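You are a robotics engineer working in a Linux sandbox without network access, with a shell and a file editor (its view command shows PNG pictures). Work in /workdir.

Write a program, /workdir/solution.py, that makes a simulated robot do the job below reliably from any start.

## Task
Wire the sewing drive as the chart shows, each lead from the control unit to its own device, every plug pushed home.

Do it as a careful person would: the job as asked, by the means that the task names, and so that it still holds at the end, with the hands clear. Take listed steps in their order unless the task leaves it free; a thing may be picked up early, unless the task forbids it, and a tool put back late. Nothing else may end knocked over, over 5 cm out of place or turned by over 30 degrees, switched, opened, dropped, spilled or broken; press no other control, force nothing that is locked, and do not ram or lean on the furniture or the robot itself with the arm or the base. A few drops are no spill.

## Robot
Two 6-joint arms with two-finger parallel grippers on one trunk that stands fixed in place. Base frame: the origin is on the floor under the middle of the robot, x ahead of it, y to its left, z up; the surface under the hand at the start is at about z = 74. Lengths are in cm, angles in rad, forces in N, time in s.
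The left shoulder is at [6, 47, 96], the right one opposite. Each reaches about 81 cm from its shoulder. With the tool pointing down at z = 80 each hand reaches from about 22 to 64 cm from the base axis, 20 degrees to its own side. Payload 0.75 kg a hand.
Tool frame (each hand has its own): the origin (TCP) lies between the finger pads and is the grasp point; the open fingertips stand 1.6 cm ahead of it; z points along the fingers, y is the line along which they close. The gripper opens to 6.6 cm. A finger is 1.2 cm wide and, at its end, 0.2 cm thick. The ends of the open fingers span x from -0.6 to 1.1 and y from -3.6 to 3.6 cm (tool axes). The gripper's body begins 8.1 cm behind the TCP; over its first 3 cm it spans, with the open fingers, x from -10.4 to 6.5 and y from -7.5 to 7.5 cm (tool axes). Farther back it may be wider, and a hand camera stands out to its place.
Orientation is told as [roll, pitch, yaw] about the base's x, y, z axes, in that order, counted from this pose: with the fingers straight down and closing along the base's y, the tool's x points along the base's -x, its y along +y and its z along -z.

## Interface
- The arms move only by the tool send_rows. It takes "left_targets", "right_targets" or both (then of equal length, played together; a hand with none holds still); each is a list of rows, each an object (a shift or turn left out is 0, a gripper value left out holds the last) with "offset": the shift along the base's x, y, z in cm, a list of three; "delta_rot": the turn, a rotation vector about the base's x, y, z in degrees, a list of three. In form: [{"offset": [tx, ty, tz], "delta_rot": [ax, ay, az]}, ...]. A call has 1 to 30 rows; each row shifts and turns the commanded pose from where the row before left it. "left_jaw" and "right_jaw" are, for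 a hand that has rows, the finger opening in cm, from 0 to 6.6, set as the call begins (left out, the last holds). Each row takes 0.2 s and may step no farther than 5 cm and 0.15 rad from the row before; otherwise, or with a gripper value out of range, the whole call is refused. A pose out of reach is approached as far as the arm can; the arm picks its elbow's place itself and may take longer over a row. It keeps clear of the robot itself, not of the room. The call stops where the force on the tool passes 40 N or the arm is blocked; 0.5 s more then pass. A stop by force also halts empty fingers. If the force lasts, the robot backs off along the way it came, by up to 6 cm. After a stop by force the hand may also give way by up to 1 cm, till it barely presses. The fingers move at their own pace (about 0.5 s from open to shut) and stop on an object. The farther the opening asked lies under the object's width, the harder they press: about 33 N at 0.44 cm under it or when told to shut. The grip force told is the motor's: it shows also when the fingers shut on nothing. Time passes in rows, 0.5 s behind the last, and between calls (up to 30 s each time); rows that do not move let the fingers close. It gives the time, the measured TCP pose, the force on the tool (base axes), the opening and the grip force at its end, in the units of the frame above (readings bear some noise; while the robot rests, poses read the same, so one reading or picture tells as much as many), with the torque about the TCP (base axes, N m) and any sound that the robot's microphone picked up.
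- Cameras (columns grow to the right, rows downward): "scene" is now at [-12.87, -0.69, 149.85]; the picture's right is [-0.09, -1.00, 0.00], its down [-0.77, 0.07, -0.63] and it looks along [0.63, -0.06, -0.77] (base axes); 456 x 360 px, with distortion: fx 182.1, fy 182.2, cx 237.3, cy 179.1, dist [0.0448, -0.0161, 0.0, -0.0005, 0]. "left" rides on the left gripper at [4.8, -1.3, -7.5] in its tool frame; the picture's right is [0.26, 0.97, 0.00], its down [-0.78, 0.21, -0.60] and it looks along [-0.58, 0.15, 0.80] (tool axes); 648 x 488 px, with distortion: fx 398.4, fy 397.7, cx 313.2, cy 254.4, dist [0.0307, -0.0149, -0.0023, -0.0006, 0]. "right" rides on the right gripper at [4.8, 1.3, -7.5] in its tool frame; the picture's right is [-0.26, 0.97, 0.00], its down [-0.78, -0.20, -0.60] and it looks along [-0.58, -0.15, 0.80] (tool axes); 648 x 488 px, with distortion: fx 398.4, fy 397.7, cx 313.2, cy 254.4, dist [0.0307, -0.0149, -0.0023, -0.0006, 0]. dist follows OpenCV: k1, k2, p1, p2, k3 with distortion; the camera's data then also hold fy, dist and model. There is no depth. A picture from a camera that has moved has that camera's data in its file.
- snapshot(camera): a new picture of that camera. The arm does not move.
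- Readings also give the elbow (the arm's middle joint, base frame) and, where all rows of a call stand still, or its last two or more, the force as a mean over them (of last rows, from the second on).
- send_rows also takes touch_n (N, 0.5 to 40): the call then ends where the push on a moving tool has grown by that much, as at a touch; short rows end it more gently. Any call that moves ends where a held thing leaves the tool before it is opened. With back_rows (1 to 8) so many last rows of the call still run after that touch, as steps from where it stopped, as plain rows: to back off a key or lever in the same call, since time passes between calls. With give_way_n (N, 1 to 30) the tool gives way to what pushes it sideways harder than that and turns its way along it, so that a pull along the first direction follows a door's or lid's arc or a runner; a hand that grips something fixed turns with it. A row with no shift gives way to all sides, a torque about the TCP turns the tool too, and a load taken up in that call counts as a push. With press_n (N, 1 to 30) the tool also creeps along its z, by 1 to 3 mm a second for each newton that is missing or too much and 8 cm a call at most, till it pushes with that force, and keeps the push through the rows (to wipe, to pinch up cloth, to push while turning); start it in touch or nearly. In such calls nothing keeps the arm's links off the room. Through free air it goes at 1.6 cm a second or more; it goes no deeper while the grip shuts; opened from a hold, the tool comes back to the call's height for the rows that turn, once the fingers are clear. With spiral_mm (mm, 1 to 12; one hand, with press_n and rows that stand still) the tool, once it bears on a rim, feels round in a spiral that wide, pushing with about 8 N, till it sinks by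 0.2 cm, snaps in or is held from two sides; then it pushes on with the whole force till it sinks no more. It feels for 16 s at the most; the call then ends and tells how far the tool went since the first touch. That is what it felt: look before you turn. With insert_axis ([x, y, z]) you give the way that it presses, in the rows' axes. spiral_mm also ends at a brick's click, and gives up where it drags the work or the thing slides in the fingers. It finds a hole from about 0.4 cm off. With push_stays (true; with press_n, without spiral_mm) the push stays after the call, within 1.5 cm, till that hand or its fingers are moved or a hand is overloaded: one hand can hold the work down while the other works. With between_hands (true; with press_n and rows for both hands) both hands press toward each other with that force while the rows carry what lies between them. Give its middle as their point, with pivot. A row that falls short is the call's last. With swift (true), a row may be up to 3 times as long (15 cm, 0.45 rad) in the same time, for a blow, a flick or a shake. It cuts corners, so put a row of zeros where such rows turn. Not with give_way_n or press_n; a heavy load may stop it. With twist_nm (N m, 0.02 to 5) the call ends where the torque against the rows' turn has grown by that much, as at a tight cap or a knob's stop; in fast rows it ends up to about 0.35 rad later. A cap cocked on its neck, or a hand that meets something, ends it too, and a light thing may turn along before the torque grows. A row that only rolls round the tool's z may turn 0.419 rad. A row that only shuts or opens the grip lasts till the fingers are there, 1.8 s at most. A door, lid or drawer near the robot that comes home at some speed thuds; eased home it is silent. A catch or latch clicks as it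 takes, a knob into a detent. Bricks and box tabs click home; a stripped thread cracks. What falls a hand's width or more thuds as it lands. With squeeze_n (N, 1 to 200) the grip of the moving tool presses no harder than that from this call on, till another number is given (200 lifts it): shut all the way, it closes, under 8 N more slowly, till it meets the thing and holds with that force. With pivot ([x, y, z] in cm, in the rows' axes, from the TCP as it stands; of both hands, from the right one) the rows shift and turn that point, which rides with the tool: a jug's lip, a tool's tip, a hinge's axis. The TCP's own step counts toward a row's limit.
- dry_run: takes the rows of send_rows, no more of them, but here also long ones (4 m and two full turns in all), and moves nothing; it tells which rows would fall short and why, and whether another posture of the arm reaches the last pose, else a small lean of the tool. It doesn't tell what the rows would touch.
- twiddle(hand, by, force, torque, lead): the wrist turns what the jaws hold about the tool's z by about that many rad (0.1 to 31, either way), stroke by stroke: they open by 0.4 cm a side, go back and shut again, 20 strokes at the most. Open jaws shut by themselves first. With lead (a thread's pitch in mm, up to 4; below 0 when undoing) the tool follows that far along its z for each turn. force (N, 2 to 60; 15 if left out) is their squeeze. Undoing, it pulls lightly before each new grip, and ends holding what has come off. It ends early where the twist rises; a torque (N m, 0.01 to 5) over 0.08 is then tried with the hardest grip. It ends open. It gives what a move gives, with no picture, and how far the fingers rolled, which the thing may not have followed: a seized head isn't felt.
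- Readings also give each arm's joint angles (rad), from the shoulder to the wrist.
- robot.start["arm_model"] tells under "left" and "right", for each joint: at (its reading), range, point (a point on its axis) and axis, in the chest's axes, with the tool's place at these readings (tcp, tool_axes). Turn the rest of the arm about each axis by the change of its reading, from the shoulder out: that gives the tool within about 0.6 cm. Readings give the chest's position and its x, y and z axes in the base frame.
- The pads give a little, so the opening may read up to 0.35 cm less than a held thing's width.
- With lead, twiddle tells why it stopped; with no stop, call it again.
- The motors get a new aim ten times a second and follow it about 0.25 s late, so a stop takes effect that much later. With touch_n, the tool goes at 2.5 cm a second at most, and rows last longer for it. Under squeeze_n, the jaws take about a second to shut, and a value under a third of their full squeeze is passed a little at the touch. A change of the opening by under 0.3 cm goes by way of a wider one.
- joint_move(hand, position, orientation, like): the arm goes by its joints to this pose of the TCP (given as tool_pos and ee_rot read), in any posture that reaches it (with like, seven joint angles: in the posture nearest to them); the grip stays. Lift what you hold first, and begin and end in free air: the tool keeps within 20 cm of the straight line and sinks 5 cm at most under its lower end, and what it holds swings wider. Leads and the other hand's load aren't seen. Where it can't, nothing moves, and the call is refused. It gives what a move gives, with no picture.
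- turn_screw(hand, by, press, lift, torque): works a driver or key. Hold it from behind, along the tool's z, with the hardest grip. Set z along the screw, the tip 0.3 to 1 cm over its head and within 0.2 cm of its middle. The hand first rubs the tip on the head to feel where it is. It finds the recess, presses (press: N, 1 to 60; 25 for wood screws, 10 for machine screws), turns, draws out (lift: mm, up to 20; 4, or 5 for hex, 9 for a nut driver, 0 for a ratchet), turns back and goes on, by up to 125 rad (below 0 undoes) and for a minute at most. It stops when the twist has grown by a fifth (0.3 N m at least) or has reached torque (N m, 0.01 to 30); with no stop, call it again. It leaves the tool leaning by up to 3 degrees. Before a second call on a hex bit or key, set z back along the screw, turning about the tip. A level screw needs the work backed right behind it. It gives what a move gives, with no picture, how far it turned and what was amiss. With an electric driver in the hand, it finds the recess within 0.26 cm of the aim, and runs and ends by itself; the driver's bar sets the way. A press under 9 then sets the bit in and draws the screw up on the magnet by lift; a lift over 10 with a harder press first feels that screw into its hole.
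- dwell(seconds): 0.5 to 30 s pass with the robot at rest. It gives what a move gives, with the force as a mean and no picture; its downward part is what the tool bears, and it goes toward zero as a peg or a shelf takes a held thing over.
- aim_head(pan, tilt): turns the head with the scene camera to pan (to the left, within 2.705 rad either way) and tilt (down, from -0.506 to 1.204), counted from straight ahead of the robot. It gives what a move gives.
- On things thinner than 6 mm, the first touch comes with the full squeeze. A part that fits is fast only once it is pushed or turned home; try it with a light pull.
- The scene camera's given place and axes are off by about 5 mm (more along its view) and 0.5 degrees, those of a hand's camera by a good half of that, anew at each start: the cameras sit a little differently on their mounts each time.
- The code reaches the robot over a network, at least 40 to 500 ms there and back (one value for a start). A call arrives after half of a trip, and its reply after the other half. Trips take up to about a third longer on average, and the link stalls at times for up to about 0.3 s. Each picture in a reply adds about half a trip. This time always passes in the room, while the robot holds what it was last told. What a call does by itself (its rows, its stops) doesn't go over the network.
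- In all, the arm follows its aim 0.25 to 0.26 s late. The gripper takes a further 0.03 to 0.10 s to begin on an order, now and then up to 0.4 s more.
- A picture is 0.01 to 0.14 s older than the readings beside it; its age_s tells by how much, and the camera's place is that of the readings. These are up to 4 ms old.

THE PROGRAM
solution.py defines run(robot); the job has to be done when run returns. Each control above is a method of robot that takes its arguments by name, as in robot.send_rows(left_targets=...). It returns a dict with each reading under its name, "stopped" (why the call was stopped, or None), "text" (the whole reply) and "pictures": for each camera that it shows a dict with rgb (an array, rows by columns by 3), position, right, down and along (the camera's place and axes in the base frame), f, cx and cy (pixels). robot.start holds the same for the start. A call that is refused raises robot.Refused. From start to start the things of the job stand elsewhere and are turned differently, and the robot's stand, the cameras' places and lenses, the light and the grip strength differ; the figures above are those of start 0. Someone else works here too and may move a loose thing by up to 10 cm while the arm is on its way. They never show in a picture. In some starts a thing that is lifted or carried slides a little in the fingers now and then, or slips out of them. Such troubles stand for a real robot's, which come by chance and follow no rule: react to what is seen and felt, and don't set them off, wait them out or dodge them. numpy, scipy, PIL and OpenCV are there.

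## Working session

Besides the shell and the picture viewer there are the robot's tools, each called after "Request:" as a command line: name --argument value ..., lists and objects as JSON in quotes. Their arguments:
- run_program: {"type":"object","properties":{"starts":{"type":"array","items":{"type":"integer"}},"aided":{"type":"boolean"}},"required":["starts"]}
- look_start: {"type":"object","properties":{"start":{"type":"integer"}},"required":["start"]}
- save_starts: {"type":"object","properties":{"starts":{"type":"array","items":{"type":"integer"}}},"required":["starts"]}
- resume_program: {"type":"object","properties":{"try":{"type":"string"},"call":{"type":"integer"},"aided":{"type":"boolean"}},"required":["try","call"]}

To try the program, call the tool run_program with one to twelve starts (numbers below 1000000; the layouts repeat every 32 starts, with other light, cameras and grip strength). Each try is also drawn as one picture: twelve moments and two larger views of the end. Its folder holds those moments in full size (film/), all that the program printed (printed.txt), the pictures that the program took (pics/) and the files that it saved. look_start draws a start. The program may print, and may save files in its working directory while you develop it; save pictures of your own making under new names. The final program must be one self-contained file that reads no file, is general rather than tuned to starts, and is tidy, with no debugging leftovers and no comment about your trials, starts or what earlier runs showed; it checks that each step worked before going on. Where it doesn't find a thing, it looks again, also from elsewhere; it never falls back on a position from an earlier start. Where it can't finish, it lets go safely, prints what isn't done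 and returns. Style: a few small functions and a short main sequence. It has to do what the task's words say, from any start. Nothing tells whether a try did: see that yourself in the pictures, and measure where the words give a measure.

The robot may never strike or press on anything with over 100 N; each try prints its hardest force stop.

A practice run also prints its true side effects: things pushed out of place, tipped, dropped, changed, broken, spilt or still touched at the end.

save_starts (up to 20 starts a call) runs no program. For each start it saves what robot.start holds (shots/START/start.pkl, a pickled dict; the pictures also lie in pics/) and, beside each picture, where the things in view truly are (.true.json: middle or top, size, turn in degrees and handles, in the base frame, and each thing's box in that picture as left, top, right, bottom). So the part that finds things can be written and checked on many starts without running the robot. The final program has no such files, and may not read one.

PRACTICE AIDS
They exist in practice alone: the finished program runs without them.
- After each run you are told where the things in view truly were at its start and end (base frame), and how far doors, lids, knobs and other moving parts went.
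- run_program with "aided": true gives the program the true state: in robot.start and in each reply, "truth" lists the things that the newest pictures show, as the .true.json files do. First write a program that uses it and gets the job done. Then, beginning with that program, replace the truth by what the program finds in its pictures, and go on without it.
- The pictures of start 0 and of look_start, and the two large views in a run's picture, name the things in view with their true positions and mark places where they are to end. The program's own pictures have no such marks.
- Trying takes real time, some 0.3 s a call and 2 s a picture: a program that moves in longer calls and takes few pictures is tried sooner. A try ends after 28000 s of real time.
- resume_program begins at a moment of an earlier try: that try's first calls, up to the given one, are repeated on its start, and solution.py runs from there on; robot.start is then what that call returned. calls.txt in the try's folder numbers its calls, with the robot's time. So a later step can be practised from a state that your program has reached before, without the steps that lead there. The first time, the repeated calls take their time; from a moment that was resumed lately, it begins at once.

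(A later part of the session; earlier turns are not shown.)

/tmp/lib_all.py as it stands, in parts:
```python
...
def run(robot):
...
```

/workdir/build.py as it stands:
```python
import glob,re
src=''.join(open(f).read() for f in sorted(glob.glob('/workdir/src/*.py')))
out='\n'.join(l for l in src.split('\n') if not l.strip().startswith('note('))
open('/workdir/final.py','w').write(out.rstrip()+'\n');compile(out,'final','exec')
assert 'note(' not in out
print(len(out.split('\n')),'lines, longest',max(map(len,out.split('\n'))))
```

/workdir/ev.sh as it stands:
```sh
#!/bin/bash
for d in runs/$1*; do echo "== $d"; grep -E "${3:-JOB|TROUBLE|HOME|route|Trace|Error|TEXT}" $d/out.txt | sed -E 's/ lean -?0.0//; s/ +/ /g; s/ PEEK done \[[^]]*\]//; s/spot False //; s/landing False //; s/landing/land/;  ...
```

Request:
resume_program --try "042_start332" --call 173 --aided true

```text
start 332: the program ran to its end; ended at 1397 s after 577 calls; force stops 0; side effects: none; picture: runs/045_start332/film.png
truly, at the start (base frame, cm): yellow lead middle [35.7, -23.7, 74.3]; yellow plug middle [39.1, -37.2, 74.7], turned -158.0 degrees; yellow plug middle [42.6, -35.8, 74.7], turned -158.0 degrees; red lead middle [31.0, -34.1, 74.3]; red plug middle [24.6, -22.9, 74.7], turned 22.0 degrees; red plug middle [28.1, -21.5, 74.7], turned 21.0 degrees; blue lead middle [36.6, 29.8, 74.3]; blue plug middle [40.7, 17.4, 74.7], turned -153.0 degrees; blue plug middle [44.1, 19.1, 74.7], turned -153.0 degrees; green lead middle [34.4, 16.0, 74.3]; green plug middle [32.5, 29.9, 74.7], turned 0.0 degrees; green plug middle [36.3, 29.9, 74.7], turned 0.0 degrees; white lead middle [25.6, -15.8, 74.3]; white plug middle [31.7, -5.0, 74.7], turned -26.0 degrees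; white plug middle [35.1, -6.7, 74.7], turned -26.0 degrees; wiring chart middle [64.9, -6.5, 87.3], turned -90.0 degrees
truly, at the end (base frame, cm): yellow lead middle [35.7, 20.1, 76.0]; yellow plug middle [46.9, 35.0, 77.2], turned 91.0 degrees; red lead middle [34.4, 10.5, 76.5]; red plug middle [45.9, 20.4, 77.3], turned 92.0 degrees; blue lead middle [35.0, -11.2, 76.8]; green lead middle [35.8, -19.5, 75.9]; green plug middle [46.9, -32.5, 77.2], turned -90.0 degrees; green plug middle [46.9, -6.2, 77.2], turned -90.0 degrees; white lead middle [37.2, -25.4, 76.0]; white plug middle [46.0, -41.5, 77.2], turned -90.0 degrees; white plug middle [45.9, -10.5, 77.1], turned 50.0 degrees
all plugs are home
```

```bash
cd /workdir && cp final_v13.py solution.py; ./ev.sh 045 170
```

```text
== runs/045_start332
46 JOB right yellow cost 15.8 grasp 3.7 -0.10 pitch 20 from (-22.0 -29.1 y -90) spot (-18.0 2.1 y 180) land (-12.0 -24.0 y -77) to None
72 TROUBLE reversed blue (-3.4 21.2 y 119) 0.00 1.00
72 TROUBLE reversed blue (-6.9 19.5 y 119) 0.00 1.00
75 JOB right yellow cost 14.2 grasp 0.1 -0.10 pitch 20 from (-18.3 2.6 y 109) spot (-18.0 2.1 y 180) land (-17.0 -30.0 y -88) to None
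102 TROUBLE reversed blue (-3.4 21.2 y 119) 0.00 1.00
108 JOB left blue cost 14.0 grasp 2.2 -0.10 pitch 40 from (-3.4 21.3 y -60) land (-19.0 14.0 y 96) to 0.00
153 HOME blue 0.00 b(-16.9 17.2 0.7 y-94 t90) b(-1.4 0.0 3.2 y1 t91)
155 JOB right blue cost 4.4 grasp 2.7 -0.10 pitch 40 from (-16.9 17.1 y 90) to -20.00
193 HOME blue -20.00 b(-1.4 -19.9 3.2 y179 t90) b(-1.4 0.0 3.2 y0 t91)
195 JOB right red cost 12.0 grasp 0.4 -0.10 pitch 40 from (-19.3 -18.3 y 109) land (-19.0 -10.0 y -96) to 4.20
239 HOME red 4.20 r(-17.5 -12.9 1.0 y92 t90) r(-1.6 4.2 3.2 y0 t90)
241 JOB left red cost 10.2 grasp 8.9 -0.10 pitch 40 from (-17.5 -12.9 y -90) to 22.50
246 TROUBLE replan roll 17 tilt 0
250 JOB left red cost 11.3 grasp 9.7 -0.55 pitch 35 lean 0.1 from (-17.5 -12.8 1.0 yaw -87) roll 17 to 22.50
289 HOME red 22.50 r(-1.6 22.5 3.3 y-179 t86)
294 JOB left green cost 9.8 grasp 0.1 -0.10 pitch 20 from (-9.1 29.6 y 90) spot (-9.0 -3.9 y -30) land (-14.5 24.0 y 101) to None
326 JOB right green cost 2.0 grasp 0.1 -0.10 pitch 28 from (-9.3 -4.0 y -29) land (-12.0 -38.0 y -95) to -4.20
329 TROUBLE replan roll 0 tilt 14
341 JOB right green cost 1.9 grasp 0.1 -0.10 pitch 34 from (-9.2 -4.1 1.1 yaw -28) land (-12.0 -38.0 y -95) to -4.20
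392 HOME green -4.20 g(-0.6 -4.2 3.2 y0 t89)
394 JOB right green cost 0.5 grasp 0.1 -0.10 pitch 20 from (-13.5 -36.7 y -100) to -30.50
442 HOME green -30.50 g(-0.6 -30.5 3.2 y0 t89) g(-0.6 -4.2 3.2 y0 t89)
456 JOB left yellow cost 1.7 grasp 0.9 -0.55 pitch 10 from (-19.3 2.4 y 149) land (-12.0 34.0 y 68) to 8.40
511 HOME yellow 8.40 y(-6.7 28.5 0.7 y-143 t90) y(-0.6 8.4 3.2 y-179 t90)
513 JOB left yellow cost 0.5 grasp 0.1 -0.10 pitch 20 from (-7.5 27.9 y 40) to 37.00
554 HOME yellow 37.00 y(-0.6 37.0 3.2 y-179 t91) y(-0.6 8.4 3.2 y-179 t90)
```

```bash
cd /workdir && python build.py && cp final.py solution.py && cp final.py final_v14.py && cp -r src src_v14 && diff final_v13.py final_v14.py; python -m pyflakes solution.py 2>&1 | head
```

```text
2004 lines, longest 120
901a902,906
>     def hangs_over(self, lead):
>         """Whether one of a lead's plugs is missing while its cable runs to the table's edge."""
>         at_edge = TABLE_GRID[self.cables[lead.colour]][:, 0] < TABLE_EDGE_X + 3
>         return len(self.loose(lead)) == 1 and at_edge.sum() > 20
> 
1155a1161,1163
>     def waiting(self):
>         return [lead for lead in self.leads.values() if not lead.home]
> 
1165,1167d1172
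<     def waiting(self):
<         return [lead for lead in self.leads.values() if not lead.home]
< 
1172c1177,1180
<         """A job that takes another lead out of the loop that this one will make; None if none is worth its cost."""
---
>         """A job that is to go before this lead's; None if none is worth its cost.
> 
>         It saves a lead that may slide off the table, or takes one out of the loop that this lead will make.
>         """
1173a1182
>         harms.update({other: 20 for other in self.waiting() if self.table.hangs_over(other) and other.setbacks < 6})
1483c1492
<         self.travel(arm, goal)
---
>         self.travel(arm, goal, OPEN)
1539,1541c1548,1550
<     def search(self, leads, near):
<         """Looks over the table, from near outward and then from closer, till these leads' plugs are accounted for."""
<         middle = self.arms[0].base()[1, 3]
---
>     def search(self, near):
>         """Looks over the table, from near outward and then from closer, till the plugs that are due are all found."""
>         middle, leads = self.arms[0].base()[1, 3], self.planner.begun() or self.planner.waiting()
1561c1570
<                 self.search(self.planner.begun() or self.leads.values(), self.arms[0].tool()[:3, 3])
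---
>                 self.search(self.arms[0].tool()[:3, 3])
1566c1575
<                 self.search([self.leads[plug.colour]], plug.pose[:3, 3])
---
>                 self.search(plug.pose[:3, 3])
1951c1960
<         place.search([errand.lead], near[:3, 3])
---
>         place.search(near[:3, 3])
1959c1968
<     place.search(place.leads.values(), place.arms[1].tool()[:3, 3])
---
>     place.search(place.arms[1].tool()[:3, 3])
python3.13: No module named pyflakes
```

Request:
run_program --starts '[360,361,362,363,364,365,366,367,368,369,370,371]'

```text
start 360: the program ran to its end; ended at 1384 s after 797 calls; force stops 1, the hardest at 40 N; side effects: none; picture: runs/046_start360/film.png
truly, at the start (base frame, cm): yellow lead middle [41.8, -12.0, 74.8]; yellow plug middle [43.5, -20.6, 74.7], turned -146.0 degrees; yellow plug middle [46.6, -18.5, 74.7], turned -146.0 degrees; red lead middle [38.7, -19.1, 74.3]; red plug middle [38.3, -6.2, 74.7], turned -7.0 degrees; red plug middle [42.0, -6.5, 74.7], turned -6.0 degrees; blue lead middle [48.0, 28.8, 74.3]; blue plug middle [46.1, 14.9, 74.7], turned 180.0 degrees; blue plug middle [50.3, 17.0, 74.7], turned 171.0 degrees; green lead middle [45.7, 37.2, 74.5]; green plug middle [39.0, 47.7, 74.7], turned 10.0 degrees; green plug middle [42.1, 52.0, 74.7], turned 20.0 degrees; white lead middle [33.9, 4.1, 74.3]; white plug middle [28.7, 15.9, 74.7], turned 16.0 degrees; white plug middle [32.3, 17.0, 74.7], turned 16.0 degrees; wiring chart middle [69.9, -1.5, 87.3], turned -90.0 degrees
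truly, at the end (base frame, cm): yellow lead middle [44.8, 28.2, 77.3]; yellow plug middle [51.9, 40.0, 77.2], turned 91.0 degrees; yellow plug middle [51.9, 11.4, 77.2], turned -90.0 degrees; red lead middle [41.7, 13.3, 77.2]; red plug middle [50.9, 25.4, 77.2], turned 91.0 degrees; red plug middle [50.9, 7.2, 77.1], turned 89.0 degrees; blue lead middle [40.9, -6.9, 75.6]; blue plug middle [51.1, 3.0, 77.2], turned -89.0 degrees; blue plug middle [51.1, -17.0, 77.2], turned -90.0 degrees; green lead middle [40.5, -14.4, 75.9]; green plug middle [52.0, -27.5, 77.2], turned -90.0 degrees; green plug middle [51.9, -1.2, 77.2], turned -90.0 degrees; white lead middle [41.2, -20.6, 75.5]; white plug middle [50.8, -5.4, 77.2], turned -89.0 degrees; white plug middle [50.9, -36.4, 77.2], turned -92.0 degrees
the blue plug has slipped out of the fingers
the fingers did not close squarely on the yellow plug alone
the fingers did not close squarely on the yellow plug alone
all plugs are home

start 361: the program ran to its end; ended at 1266 s after 694 calls; force stops 0; side effects: none; picture: runs/046_start361/film.png
truly, at the start (base frame, cm): yellow lead middle [38.0, -27.1, 74.7]; yellow plug middle [41.7, -39.1, 74.7], turned -154.0 degrees; yellow plug middle [45.1, -37.4, 74.7], turned -154.0 degrees; red lead middle [31.0, -32.0, 74.3]; red plug middle [34.4, -19.5, 74.7], turned -23.0 degrees; red plug middle [37.8, -21.0, 74.7], turned -23.0 degrees; blue lead middle [38.1, 21.3, 74.3]; blue plug middle [39.1, 8.2, 74.7], turned -167.0 degrees; blue plug middle [42.8, 9.1, 74.7], turned -167.0 degrees; green lead middle [35.7, 4.3, 74.3]; green plug middle [26.0, 14.3, 74.7], turned 36.0 degrees; green plug middle [29.1, 16.6, 74.7], turned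 36.0 degrees; white lead middle [32.1, -17.5, 74.3]; white plug middle [38.6, -7.5, 74.7], turned -22.0 degrees; white plug middle [42.1, -8.9, 74.7], turned -22.0 degrees; wiring chart middle [64.9, -16.5, 87.3], turned -90.0 degrees
truly, at the end (base frame, cm): yellow lead middle [35.8, 10.4, 75.1]; yellow plug middle [46.9, -3.6, 77.2], turned -90.0 degrees; yellow plug middle [47.0, 25.0, 77.2], turned -90.0 degrees; red lead middle [34.2, 0.6, 76.0]; red plug middle [45.9, -7.8, 77.2], turned 91.0 degrees; red plug middle [45.9, 10.5, 77.1], turned -90.0 degrees; blue lead middle [34.0, -22.3, 75.6]; blue plug middle [46.1, -32.0, 77.2], turned -90.0 degrees; blue plug middle [46.0, -12.0, 77.2], turned -89.0 degrees; green lead middle [35.4, -28.4, 75.3]; green plug middle [47.0, -16.2, 77.2], turned -90.0 degrees; green plug middle [46.9, -42.5, 77.2], turned -91.0 degrees; white lead middle [37.3, -35.4, 76.3]; white plug middle [45.9, -20.4, 77.2], turned -89.0 degrees; white plug middle [45.8, -51.6, 77.2], turned 92.0 degrees
all plugs are home

start 362: the program ran to its end; ended at 1253 s after 663 calls; force stops 0; side effects: none; picture: runs/046_start362/film.png
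truly, at the start (base frame, cm): yellow lead middle [47.6, -15.1, 74.3]; yellow plug middle [42.5, -27.9, 74.7], turned 162.0 degrees; yellow plug middle [46.1, -29.1, 74.7], turned 162.0 degrees; red lead middle [37.7, -40.1, 74.3]; red plug middle [33.5, -27.9, 74.7], turned 11.0 degrees; red plug middle [37.2, -27.2, 74.7], turned 10.0 degrees; blue lead middle [35.5, 25.7, 74.3]; blue plug middle [34.9, 12.3, 74.7], turned -175.0 degrees; blue plug middle [38.5, 13.1, 74.7], turned -169.0 degrees; green lead middle [36.8, 26.3, 74.4]; green plug middle [30.5, 39.7, 74.8], turned 19.0 degrees; green plug middle [34.5, 39.0, 74.8], turned 21.0 degrees; white lead middle [37.8, -4.9, 74.3]; white plug middle [43.6, 6.7, 74.7], turned -35.0 degrees; white plug middle [46.7, 4.5, 74.7], turned -35.0 degrees; wiring chart middle [69.9, -6.5, 87.3], turned -90.0 degrees
truly, at the end (base frame, cm): yellow lead middle [41.0, 20.5, 75.3]; yellow plug middle [51.9, 35.0, 77.2], turned -90.0 degrees; yellow plug middle [51.9, 6.4, 77.2], turned 90.0 degrees; red lead middle [41.2, 11.3, 77.3]; red plug middle [50.8, 2.2, 77.2], turned 90.0 degrees; red plug middle [50.9, 20.5, 77.2], turned -90.0 degrees; blue lead middle [39.3, -11.2, 75.2]; blue plug middle [51.0, -22.0, 77.2], turned -90.0 degrees; blue plug middle [51.1, -2.0, 77.2], turned -89.0 degrees; green lead middle [40.4, -18.7, 76.5]; green plug middle [51.9, -6.2, 77.2], turned -89.0 degrees; green plug middle [51.9, -32.5, 77.2], turned -91.0 degrees; white lead middle [43.9, -25.9, 75.6]; white plug middle [50.8, -41.4, 77.2], turned -92.0 degrees; white plug middle [50.9, -10.4, 77.2], turned -90.0 degrees
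all plugs are home

start 363: the program ran to its end; ended at 1382 s after 681 calls; force stops 0; side effects: none; picture: runs/046_start363/film.png
truly, at the start (base frame, cm): yellow lead middle [45.2, -3.4, 74.3]; yellow plug middle [46.4, -15.0, 74.7], turned 163.0 degrees; yellow plug middle [50.0, -16.0, 74.7], turned 163.0 degrees; red lead middle [35.8, -23.9, 74.3]; red plug middle [32.0, -11.5, 74.7], turned 9.0 degrees; red plug middle [35.8, -10.9, 74.7], turned 9.0 degrees; blue lead middle [44.7, 28.7, 74.3]; blue plug middle [38.0, 17.4, 74.7], turned 158.0 degrees; blue plug middle [41.5, 15.9, 74.7], turned 158.0 degrees; green lead middle [33.0, 31.8, 74.3]; green plug middle [33.4, 45.7, 74.7], turned -9.0 degrees; green plug middle [37.1, 45.1, 74.7], turned -9.0 degrees; white lead middle [47.6, -4.2, 74.6]; white plug middle [41.2, 6.1, 74.7], turned 32.0 degrees; white plug middle [44.4, 8.1, 74.7], turned 32.0 degrees; wiring chart middle [69.2, 4.3, 87.3], turned -89.0 degrees
truly, at the end (base frame, cm): yellow lead middle [40.8, 30.0, 75.2]; yellow plug middle [52.0, 16.4, 77.2], turned -90.0 degrees; yellow plug middle [51.9, 45.0, 77.2], turned -89.0 degrees; red lead middle [46.1, 20.7, 75.0]; red plug middle [50.9, 12.2, 77.2], turned -90.0 degrees; red plug middle [50.8, 30.5, 77.1], turned -91.0 degrees; blue lead middle [39.0, -2.8, 76.0]; blue plug middle [51.1, 8.0, 77.2], turned 90.0 degrees; blue plug middle [51.0, -12.0, 77.2], turned 90.0 degrees; green lead middle [40.9, -10.4, 76.5]; green plug middle [52.0, 3.8, 77.2], turned 90.0 degrees; green plug middle [51.9, -22.5, 77.2], turned 89.0 degrees; white lead middle [42.6, -16.9, 76.3]; white plug middle [51.0, -0.4, 77.2], turned 90.0 degrees; white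 plug middle [51.0, -31.5, 77.2], turned 89.0 degrees
all plugs are home

start 364: the program ran to its end; ended at 1324 s after 629 calls; force stops 0; side effects: none; picture: runs/046_start364/film.png
truly, at the start (base frame, cm): yellow lead middle [35.7, -23.7, 74.3]; yellow plug middle [39.1, -37.2, 74.7], turned -158.0 degrees; yellow plug middle [42.6, -35.8, 74.7], turned -158.0 degrees; red lead middle [31.0, -34.1, 74.3]; red plug middle [24.6, -22.9, 74.7], turned 22.0 degrees; red plug middle [28.1, -21.5, 74.7], turned 21.0 degrees; blue lead middle [36.6, 29.8, 74.3]; blue plug middle [40.7, 17.4, 74.7], turned -153.0 degrees; blue plug middle [44.1, 19.1, 74.7], turned -153.0 degrees; green lead middle [34.4, 16.0, 74.3]; green plug middle [32.5, 29.9, 74.7], turned 0.0 degrees; green plug middle [36.3, 29.9, 74.7], turned 0.0 degrees; white lead middle [25.6, -15.8, 74.3]; white plug middle [31.7, -5.0, 74.7], turned -26.0 degrees; white plug middle [35.1, -6.7, 74.7], turned -26.0 degrees; wiring chart middle [64.9, -6.5, 87.3], turned -90.0 degrees
truly, at the end (base frame, cm): yellow lead middle [36.5, 21.4, 76.5]; yellow plug middle [46.9, 6.4, 77.2], turned 90.0 degrees; yellow plug middle [47.0, 35.0, 77.2], turned 90.0 degrees; red lead middle [34.2, 10.0, 76.7]; red plug middle [45.8, 20.4, 77.1], turned 92.0 degrees; red plug middle [45.9, 2.2, 77.2], turned -90.0 degrees; blue lead middle [36.7, -14.9, 77.0]; blue plug middle [46.1, -22.0, 77.2], turned -90.0 degrees; green lead middle [35.1, -19.6, 76.1]; green plug middle [46.9, -32.5, 77.2], turned 90.0 degrees; green plug middle [46.9, -6.2, 77.2], turned -90.0 degrees; white lead middle [36.4, -25.7, 75.2]; white plug middle [45.9, -10.4, 77.2], turned -91.0 degrees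; white plug middle [45.9, -41.5, 77.2], turned -92.0 degrees
all plugs are home

start 365: the program ran to its end; ended at 1317 s after 700 calls; force stops 0; side effects: none; picture: runs/046_start365/film.png
truly, at the start (base frame, cm): yellow lead middle [36.8, -17.1, 75.8]; yellow plug middle [32.8, -29.3, 74.7], turned 164.0 degrees; yellow plug middle [36.4, -30.3, 74.7], turned 164.0 degrees; red lead middle [32.6, -17.0, 74.3]; red plug middle [36.8, -4.7, 74.7], turned -27.0 degrees; red plug middle [40.2, -6.5, 74.7], turned -27.0 degrees; blue lead middle [31.0, 29.6, 74.3]; blue plug middle [37.5, 18.2, 74.7], turned -142.0 degrees; blue plug middle [40.5, 20.5, 74.7], turned -142.0 degrees; green lead middle [35.8, 38.2, 74.3]; green plug middle [28.2, 49.9, 74.7], turned 26.0 degrees; green plug middle [31.6, 51.5, 74.7], turned 25.0 degrees; white lead middle [33.8, -3.9, 74.4]; white plug middle [33.0, 7.5, 74.7], turned 21.0 degrees; white plug middle [36.6, 8.9, 74.7], turned 21.0 degrees; wiring chart middle [64.9, -1.5, 87.3], turned -90.0 degrees
truly, at the end (base frame, cm): yellow lead middle [36.0, 25.3, 76.1]; yellow plug middle [47.0, 11.4, 77.2], turned -90.0 degrees; yellow plug middle [47.0, 40.0, 77.2], turned -89.0 degrees; red lead middle [33.9, 16.3, 75.5]; red plug middle [45.8, 25.5, 77.3], turned -89.0 degrees; red plug middle [45.9, 7.2, 77.2], turned -90.0 degrees; blue lead middle [34.2, -6.3, 76.0]; blue plug middle [46.1, 3.0, 77.2], turned 90.0 degrees; blue plug middle [46.1, -17.0, 77.2], turned -91.0 degrees; green lead middle [35.2, -14.3, 75.2]; green plug middle [46.9, -1.2, 77.2], turned -90.0 degrees; green plug middle [47.0, -27.5, 77.2], turned -90.0 degrees; white lead middle [36.4, -20.6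, 75.3]; white plug middle [45.9, -5.4, 77.2], turned -89.0 degrees; white plug middle [45.8, -36.4, 77.2], turned -91.0 degrees
all plugs are home

start 366: the program ran to its end; ended at 1180 s after 650 calls; force stops 1, the hardest at 40 N; side effects: none; picture: runs/046_start366/film.png
truly, at the start (base frame, cm): yellow lead middle [39.5, -35.4, 74.3]; yellow plug middle [36.4, -49.0, 74.7], turned 175.0 degrees; yellow plug middle [40.2, -49.3, 74.7], turned 175.0 degrees; red lead middle [25.9, -39.8, 74.3]; red plug middle [24.4, -27.0, 74.7], turned -2.0 degrees; red plug middle [28.2, -27.1, 74.7], turned -2.0 degrees; blue lead middle [36.9, 24.2, 74.3]; blue plug middle [35.9, 11.1, 74.7], turned -176.0 degrees; blue plug middle [39.7, 11.4, 74.7], turned -176.0 degrees; green lead middle [25.6, 12.8, 74.3]; green plug middle [29.5, 26.2, 74.7], turned -8.0 degrees; white lead middle [37.0, -15.4, 74.3]; white plug middle [32.4, -3.2, 74.7], turned 12.0 degrees; white plug middle [36.2, -2.4, 74.7], turned 12.0 degrees; wiring chart middle [65.1, -10.6, 87.3], turned -89.0 degrees
truly, at the end (base frame, cm): yellow lead middle [35.7, 15.5, 75.8]; yellow plug middle [46.9, 30.0, 77.2], turned 90.0 degrees; yellow plug middle [47.0, 1.4, 77.2], turned 89.0 degrees; red lead middle [34.6, 5.2, 75.7]; red plug middle [45.9, -2.8, 77.1], turned 90.0 degrees; red plug middle [45.8, 15.5, 77.1], turned -90.0 degrees; blue lead middle [34.0, -17.2, 75.3]; blue plug middle [46.1, -27.0, 77.2], turned -90.0 degrees; blue plug middle [46.0, -7.0, 77.2], turned -89.0 degrees; green lead middle [35.1, -25.1, 75.9]; green plug middle [47.0, -11.2, 77.2], turned -89.0 degrees; green plug middle [47.0, -37.5, 77.2], turned -90.0 degrees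; white lead middle [37.9, -31.0, 75.6]; white plug middle [45.9, -46.5, 77.2], turned -90.0 degrees; white plug middle [45.9, -15.4, 77.2], turned -90.0 degrees
the fingers did not close squarely on the red plug alone
all plugs are home

start 367: the program ran to its end; ended at 2072 s after 1001 calls; force stops 0; side effects: none; picture: runs/046_start367/film.png
truly, at the start (base frame, cm): yellow lead middle [36.5, -34.6, 74.3]; yellow plug middle [38.5, -48.4, 74.7], turned -163.0 degrees; yellow plug middle [42.1, -47.2, 74.7], turned -168.0 degrees; red lead middle [39.7, -34.6, 74.3]; red plug middle [39.1, -21.8, 74.7], turned -6.0 degrees; red plug middle [41.6, -21.8, 74.7], turned -1.0 degrees; blue lead middle [34.6, 11.7, 74.3]; blue plug middle [31.5, -1.3, 74.7], turned 156.0 degrees; green lead middle [35.8, 14.4, 74.5]; green plug middle [33.0, 28.6, 74.7], turned 1.0 degrees; green plug middle [39.8, 27.8, 74.7], turned -1.0 degrees; white lead middle [30.1, -20.4, 74.3]; white plug middle [33.1, -7.8, 74.7], turned -21.0 degrees; white plug middle [36.6, -9.1, 74.7], turned -22.0 degrees; wiring chart middle [64.9, -16.5, 87.3], turned -90.0 degrees
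truly, at the end (base frame, cm): yellow lead middle [37.3, 10.1, 76.2]; yellow plug middle [46.9, -3.6, 77.2], turned -90.0 degrees; yellow plug middle [47.0, 25.0, 77.2], turned 90.0 degrees; red lead middle [36.5, 1.3, 75.3]; red plug middle [45.9, -7.8, 77.1], turned -89.0 degrees; red plug middle [45.8, 10.4, 77.2], turned 92.0 degrees; blue lead middle [35.9, -22.2, 75.9]; blue plug middle [46.1, -32.0, 77.2], turned 89.0 degrees; blue plug middle [46.1, -12.0, 77.2], turned 90.0 degrees; green lead middle [37.0, -31.0, 76.9]; green plug middle [47.0, -16.2, 77.2], turned 89.0 degrees; green plug middle [46.9, -42.5, 77.2], turned -90.0 degrees; white lead middle [36.9, -36.2, 75.6]; white plug middle [45.9, -51.5, 77.2], turned 88.0 degrees; white plug middle [45.9, -20.4, 77.2], turned -90.0 degrees
the fingers did not close squarely on the red plug alone
the fingers did not close squarely on the red plug alone
all plugs are home

start 368: the program ran to its end; ended at 852 s after 539 calls; force stops 0; side effects: none; picture: runs/046_start368/film.png
truly, at the start (base frame, cm): yellow lead middle [35.3, -33.4, 74.4]; yellow plug middle [35.4, -47.3, 74.7], turned -172.0 degrees; yellow plug middle [39.2, -46.8, 74.7], turned -172.0 degrees; red lead middle [31.7, -51.9, 74.3]; red plug middle [28.8, -39.3, 74.7], turned 5.0 degrees; red plug middle [32.6, -39.0, 74.7], turned 5.0 degrees; blue lead middle [33.6, 11.5, 74.3]; blue plug middle [33.4, -1.9, 74.7], turned -166.0 degrees; blue plug middle [37.1, -0.9, 74.7], turned -166.0 degrees; green lead middle [28.8, 4.4, 74.3]; green plug middle [24.7, 16.2, 74.7], turned 31.0 degrees; green plug middle [27.9, 18.2, 74.7], turned 31.0 degrees; white lead middle [30.5, -19.0, 74.4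]; white plug middle [25.3, -7.1, 74.7], turned 16.0 degrees; white plug middle [29.0, -6.2, 74.7], turned 15.0 degrees; wiring chart middle [64.9, -16.5, 87.3], turned -90.0 degrees
truly, at the end (base frame, cm): yellow lead middle [35.9, 10.4, 76.0]; yellow plug middle [46.9, 25.0, 77.2], turned 91.0 degrees; yellow plug middle [46.8, -3.6, 77.2], turned 91.0 degrees; red lead middle [35.6, 1.5, 75.2]; red plug middle [45.8, -7.7, 77.2], turned -92.0 degrees; red plug middle [45.9, 10.5, 77.2], turned -89.0 degrees; blue lead middle [37.9, -25.0, 76.7]; blue plug middle [46.1, -32.0, 77.2], turned -90.0 degrees; blue plug middle [46.1, -12.0, 77.2], turned 90.0 degrees; green lead middle [36.3, -29.3, 75.5]; green plug middle [46.9, -42.5, 77.2], turned -90.0 degrees; green plug middle [46.9, -16.2, 77.2], turned 90.0 degrees; white lead middle [39.7, -35.7, 76.7]; white plug middle [45.8, -20.3, 77.3], turned 89.0 degrees; white plug middle [45.9, -51.5, 77.2], turned 91.0 degrees
all plugs are home

start 369: the program ran to its end; ended at 1513 s after 727 calls; force stops 0; side effects: none; picture: runs/046_start369/film.png
truly, at the start (base frame, cm): yellow lead middle [42.9, -19.5, 74.3]; yellow plug middle [44.0, -33.5, 74.7], turned -168.0 degrees; yellow plug middle [47.7, -32.6, 74.7], turned -168.0 degrees; red lead middle [34.5, -48.0, 74.3]; red plug middle [32.7, -35.3, 74.7], turned -1.0 degrees; red plug middle [36.5, -35.3, 74.7], turned -1.0 degrees; blue lead middle [40.0, 26.9, 74.3]; blue plug middle [41.9, 15.0, 74.7], turned -157.0 degrees; blue plug middle [44.6, 13.8, 74.7], turned -169.0 degrees; green lead middle [36.5, 23.5, 74.5]; green plug middle [42.2, 35.4, 75.0], turned -41.0 degrees; green plug middle [46.8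, 34.0, 74.8], turned -33.0 degrees; white lead middle [33.4, -16.6, 74.3]; white plug middle [36.7, -4.1, 74.7], turned -23.0 degrees; white plug middle [40.2, -5.6, 74.7], turned -23.0 degrees; wiring chart middle [69.6, -11.5, 87.3], turned -91.0 degrees
truly, at the end (base frame, cm): yellow lead middle [41.0, 15.3, 75.1]; yellow plug middle [51.9, 30.0, 77.2], turned -90.0 degrees; red lead middle [42.9, 9.1, 75.9]; red plug middle [50.9, 15.5, 77.2], turned 90.0 degrees; blue lead middle [42.9, -17.5, 75.7]; blue plug middle [51.1, -27.0, 77.2], turned 90.0 degrees; green lead middle [40.1, -24.0, 76.4]; green plug middle [51.9, -37.5, 77.2], turned 90.0 degrees; white lead middle [41.9, -31.3, 76.0]; white plug middle [50.9, -46.5, 77.2], turned 88.0 degrees
all plugs are home

start 370: the program ran to its end; ended at 1260 s after 732 calls; force stops 0; side effects: none; picture: runs/046_start370/film.png
truly, at the start (base frame, cm): yellow lead middle [49.3, -18.3, 74.3]; yellow plug middle [43.6, -29.9, 74.7], turned 143.0 degrees; yellow plug middle [46.7, -32.2, 74.7], turned 143.0 degrees; red lead middle [30.0, -35.4, 74.3]; red plug middle [30.7, -22.5, 74.7], turned -12.0 degrees; red plug middle [34.4, -23.3, 74.7], turned -12.0 degrees; blue lead middle [38.1, 27.1, 74.3]; blue plug middle [44.5, 15.7, 74.7], turned -143.0 degrees; blue plug middle [47.5, 18.0, 74.7], turned -142.0 degrees; green lead middle [33.0, 36.0, 74.4]; green plug middle [37.9, 49.1, 74.7], turned -27.0 degrees; green plug middle [41.2, 47.2, 74.7], turned -29.0 degrees; white lead middle [34.9, -3.1, 74.3]; white plug middle [33.5, 9.8, 74.7], turned -2.0 degrees; white plug middle [37.3, 9.7, 74.7], turned -2.0 degrees
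truly, at the end (base frame, cm): yellow lead middle [40.7, 25.2, 75.2]; yellow plug middle [52.0, 11.4, 77.2], turned -90.0 degrees; yellow plug middle [51.9, 40.0, 77.2], turned -90.0 degrees; red lead middle [43.6, 19.2, 75.9]; red plug middle [50.9, 25.5, 77.2], turned -90.0 degrees; red plug middle [50.8, 7.2, 77.1], turned 90.0 degrees; blue lead middle [41.5, -7.1, 75.1]; blue plug middle [51.1, 3.0, 77.2], turned -90.0 degrees; blue plug middle [51.1, -17.0, 77.2], turned 90.0 degrees; green lead middle [40.1, -13.6, 75.7]; green plug middle [51.9, -27.5, 77.2], turned 89.0 degrees; green plug middle [51.9, -1.2, 77.2], turned 91.0 degrees; white lead middle [41.3, -21.0, 75.4]; white plug middle [50.9, -5.4, 77.2], turned -89.0 degrees; white plug middle [50.9, -36.5, 77.2], turned -92.0 degrees
all plugs are home

start 371: the program ran to its end; ended at 1085 s after 640 calls; force stops 0; side effects: none; picture: runs/046_start371/film.png
truly, at the start (base frame, cm): yellow lead middle [41.4, -29.7, 74.3]; yellow plug middle [45.4, -43.1, 74.7], turned -154.0 degrees; yellow plug middle [48.8, -41.4, 74.7], turned -155.0 degrees; red lead middle [33.5, -49.2, 74.3]; red plug middle [36.2, -36.5, 74.7], turned -21.0 degrees; red plug middle [39.8, -37.9, 74.7], turned -21.0 degrees; blue lead middle [51.3, 22.2, 74.3]; blue plug middle [52.5, 12.4, 74.7], turned 152.0 degrees; blue plug middle [55.8, 10.6, 74.7], turned 152.0 degrees; green lead middle [48.9, 19.7, 74.4]; green plug middle [45.0, 32.1, 74.7], turned 28.0 degrees; green plug middle [48.3, 33.8, 74.7], turned 28.0 degrees; white lead middle [40.1, -16.9, 74.4]; white plug middle [40.1, -3.7, 74.7], turned -6.0 degrees; white plug middle [44.3, -4.7, 74.7], turned -12.0 degrees
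truly, at the end (base frame, cm): yellow lead middle [46.5, 11.8, 76.8]; yellow plug middle [57.0, -3.6, 77.2], turned 90.0 degrees; yellow plug middle [57.0, 25.0, 77.2], turned 91.0 degrees; red lead middle [47.3, 3.9, 75.9]; red plug middle [55.9, -7.7, 77.2], turned -91.0 degrees; red plug middle [55.9, 10.5, 77.2], turned -90.0 degrees; blue lead middle [44.5, -24.1, 75.7]; blue plug middle [56.1, -31.9, 77.2], turned -90.0 degrees; blue plug middle [56.1, -11.9, 77.2], turned -90.0 degrees; green lead middle [45.8, -29.1, 75.3]; green plug middle [57.0, -42.5, 77.2], turned -90.0 degrees; green plug middle [57.0, -16.2, 77.2], turned 90.0 degrees; white lead middle [46.2, -35.6, 75.8]; white plug middle [55.9, -20.4, 77.2], turned -89.0 degrees; white plug middle [55.9, -51.5, 77.2], turned -90.0 degrees
all plugs are home
```

```bash
cd /workdir && cat > unit.py <<'E'
"""unit.py run... -> v/a.png : closing pictures that look at the control unit, one row a run"""
import sys,glob,cv2,json,numpy as np
rows=[]
for r in sys.argv[1:]:
    fs=sorted(glob.glob('runs/%s/pics/*.png'%r),key=lambda f:int(f.split('/')[-1].split('_')[0]))[-6:-2]
    ims=[]
    for f in fs:
        im=cv2.imread(f)[::-1,::-1][90:400,110:540].copy();cv2.putText(im,r[9:]+' '+f.split('/')[-1],(5,25),0,0.7,(0,255,255),2);ims.append(im)
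    rows.append(np.hstack(ims))
cv2.imwrite('v/a.png',np.vstack(rows))
E
python unit.py 046_start364 046_start369
```

```text
(no output)
```

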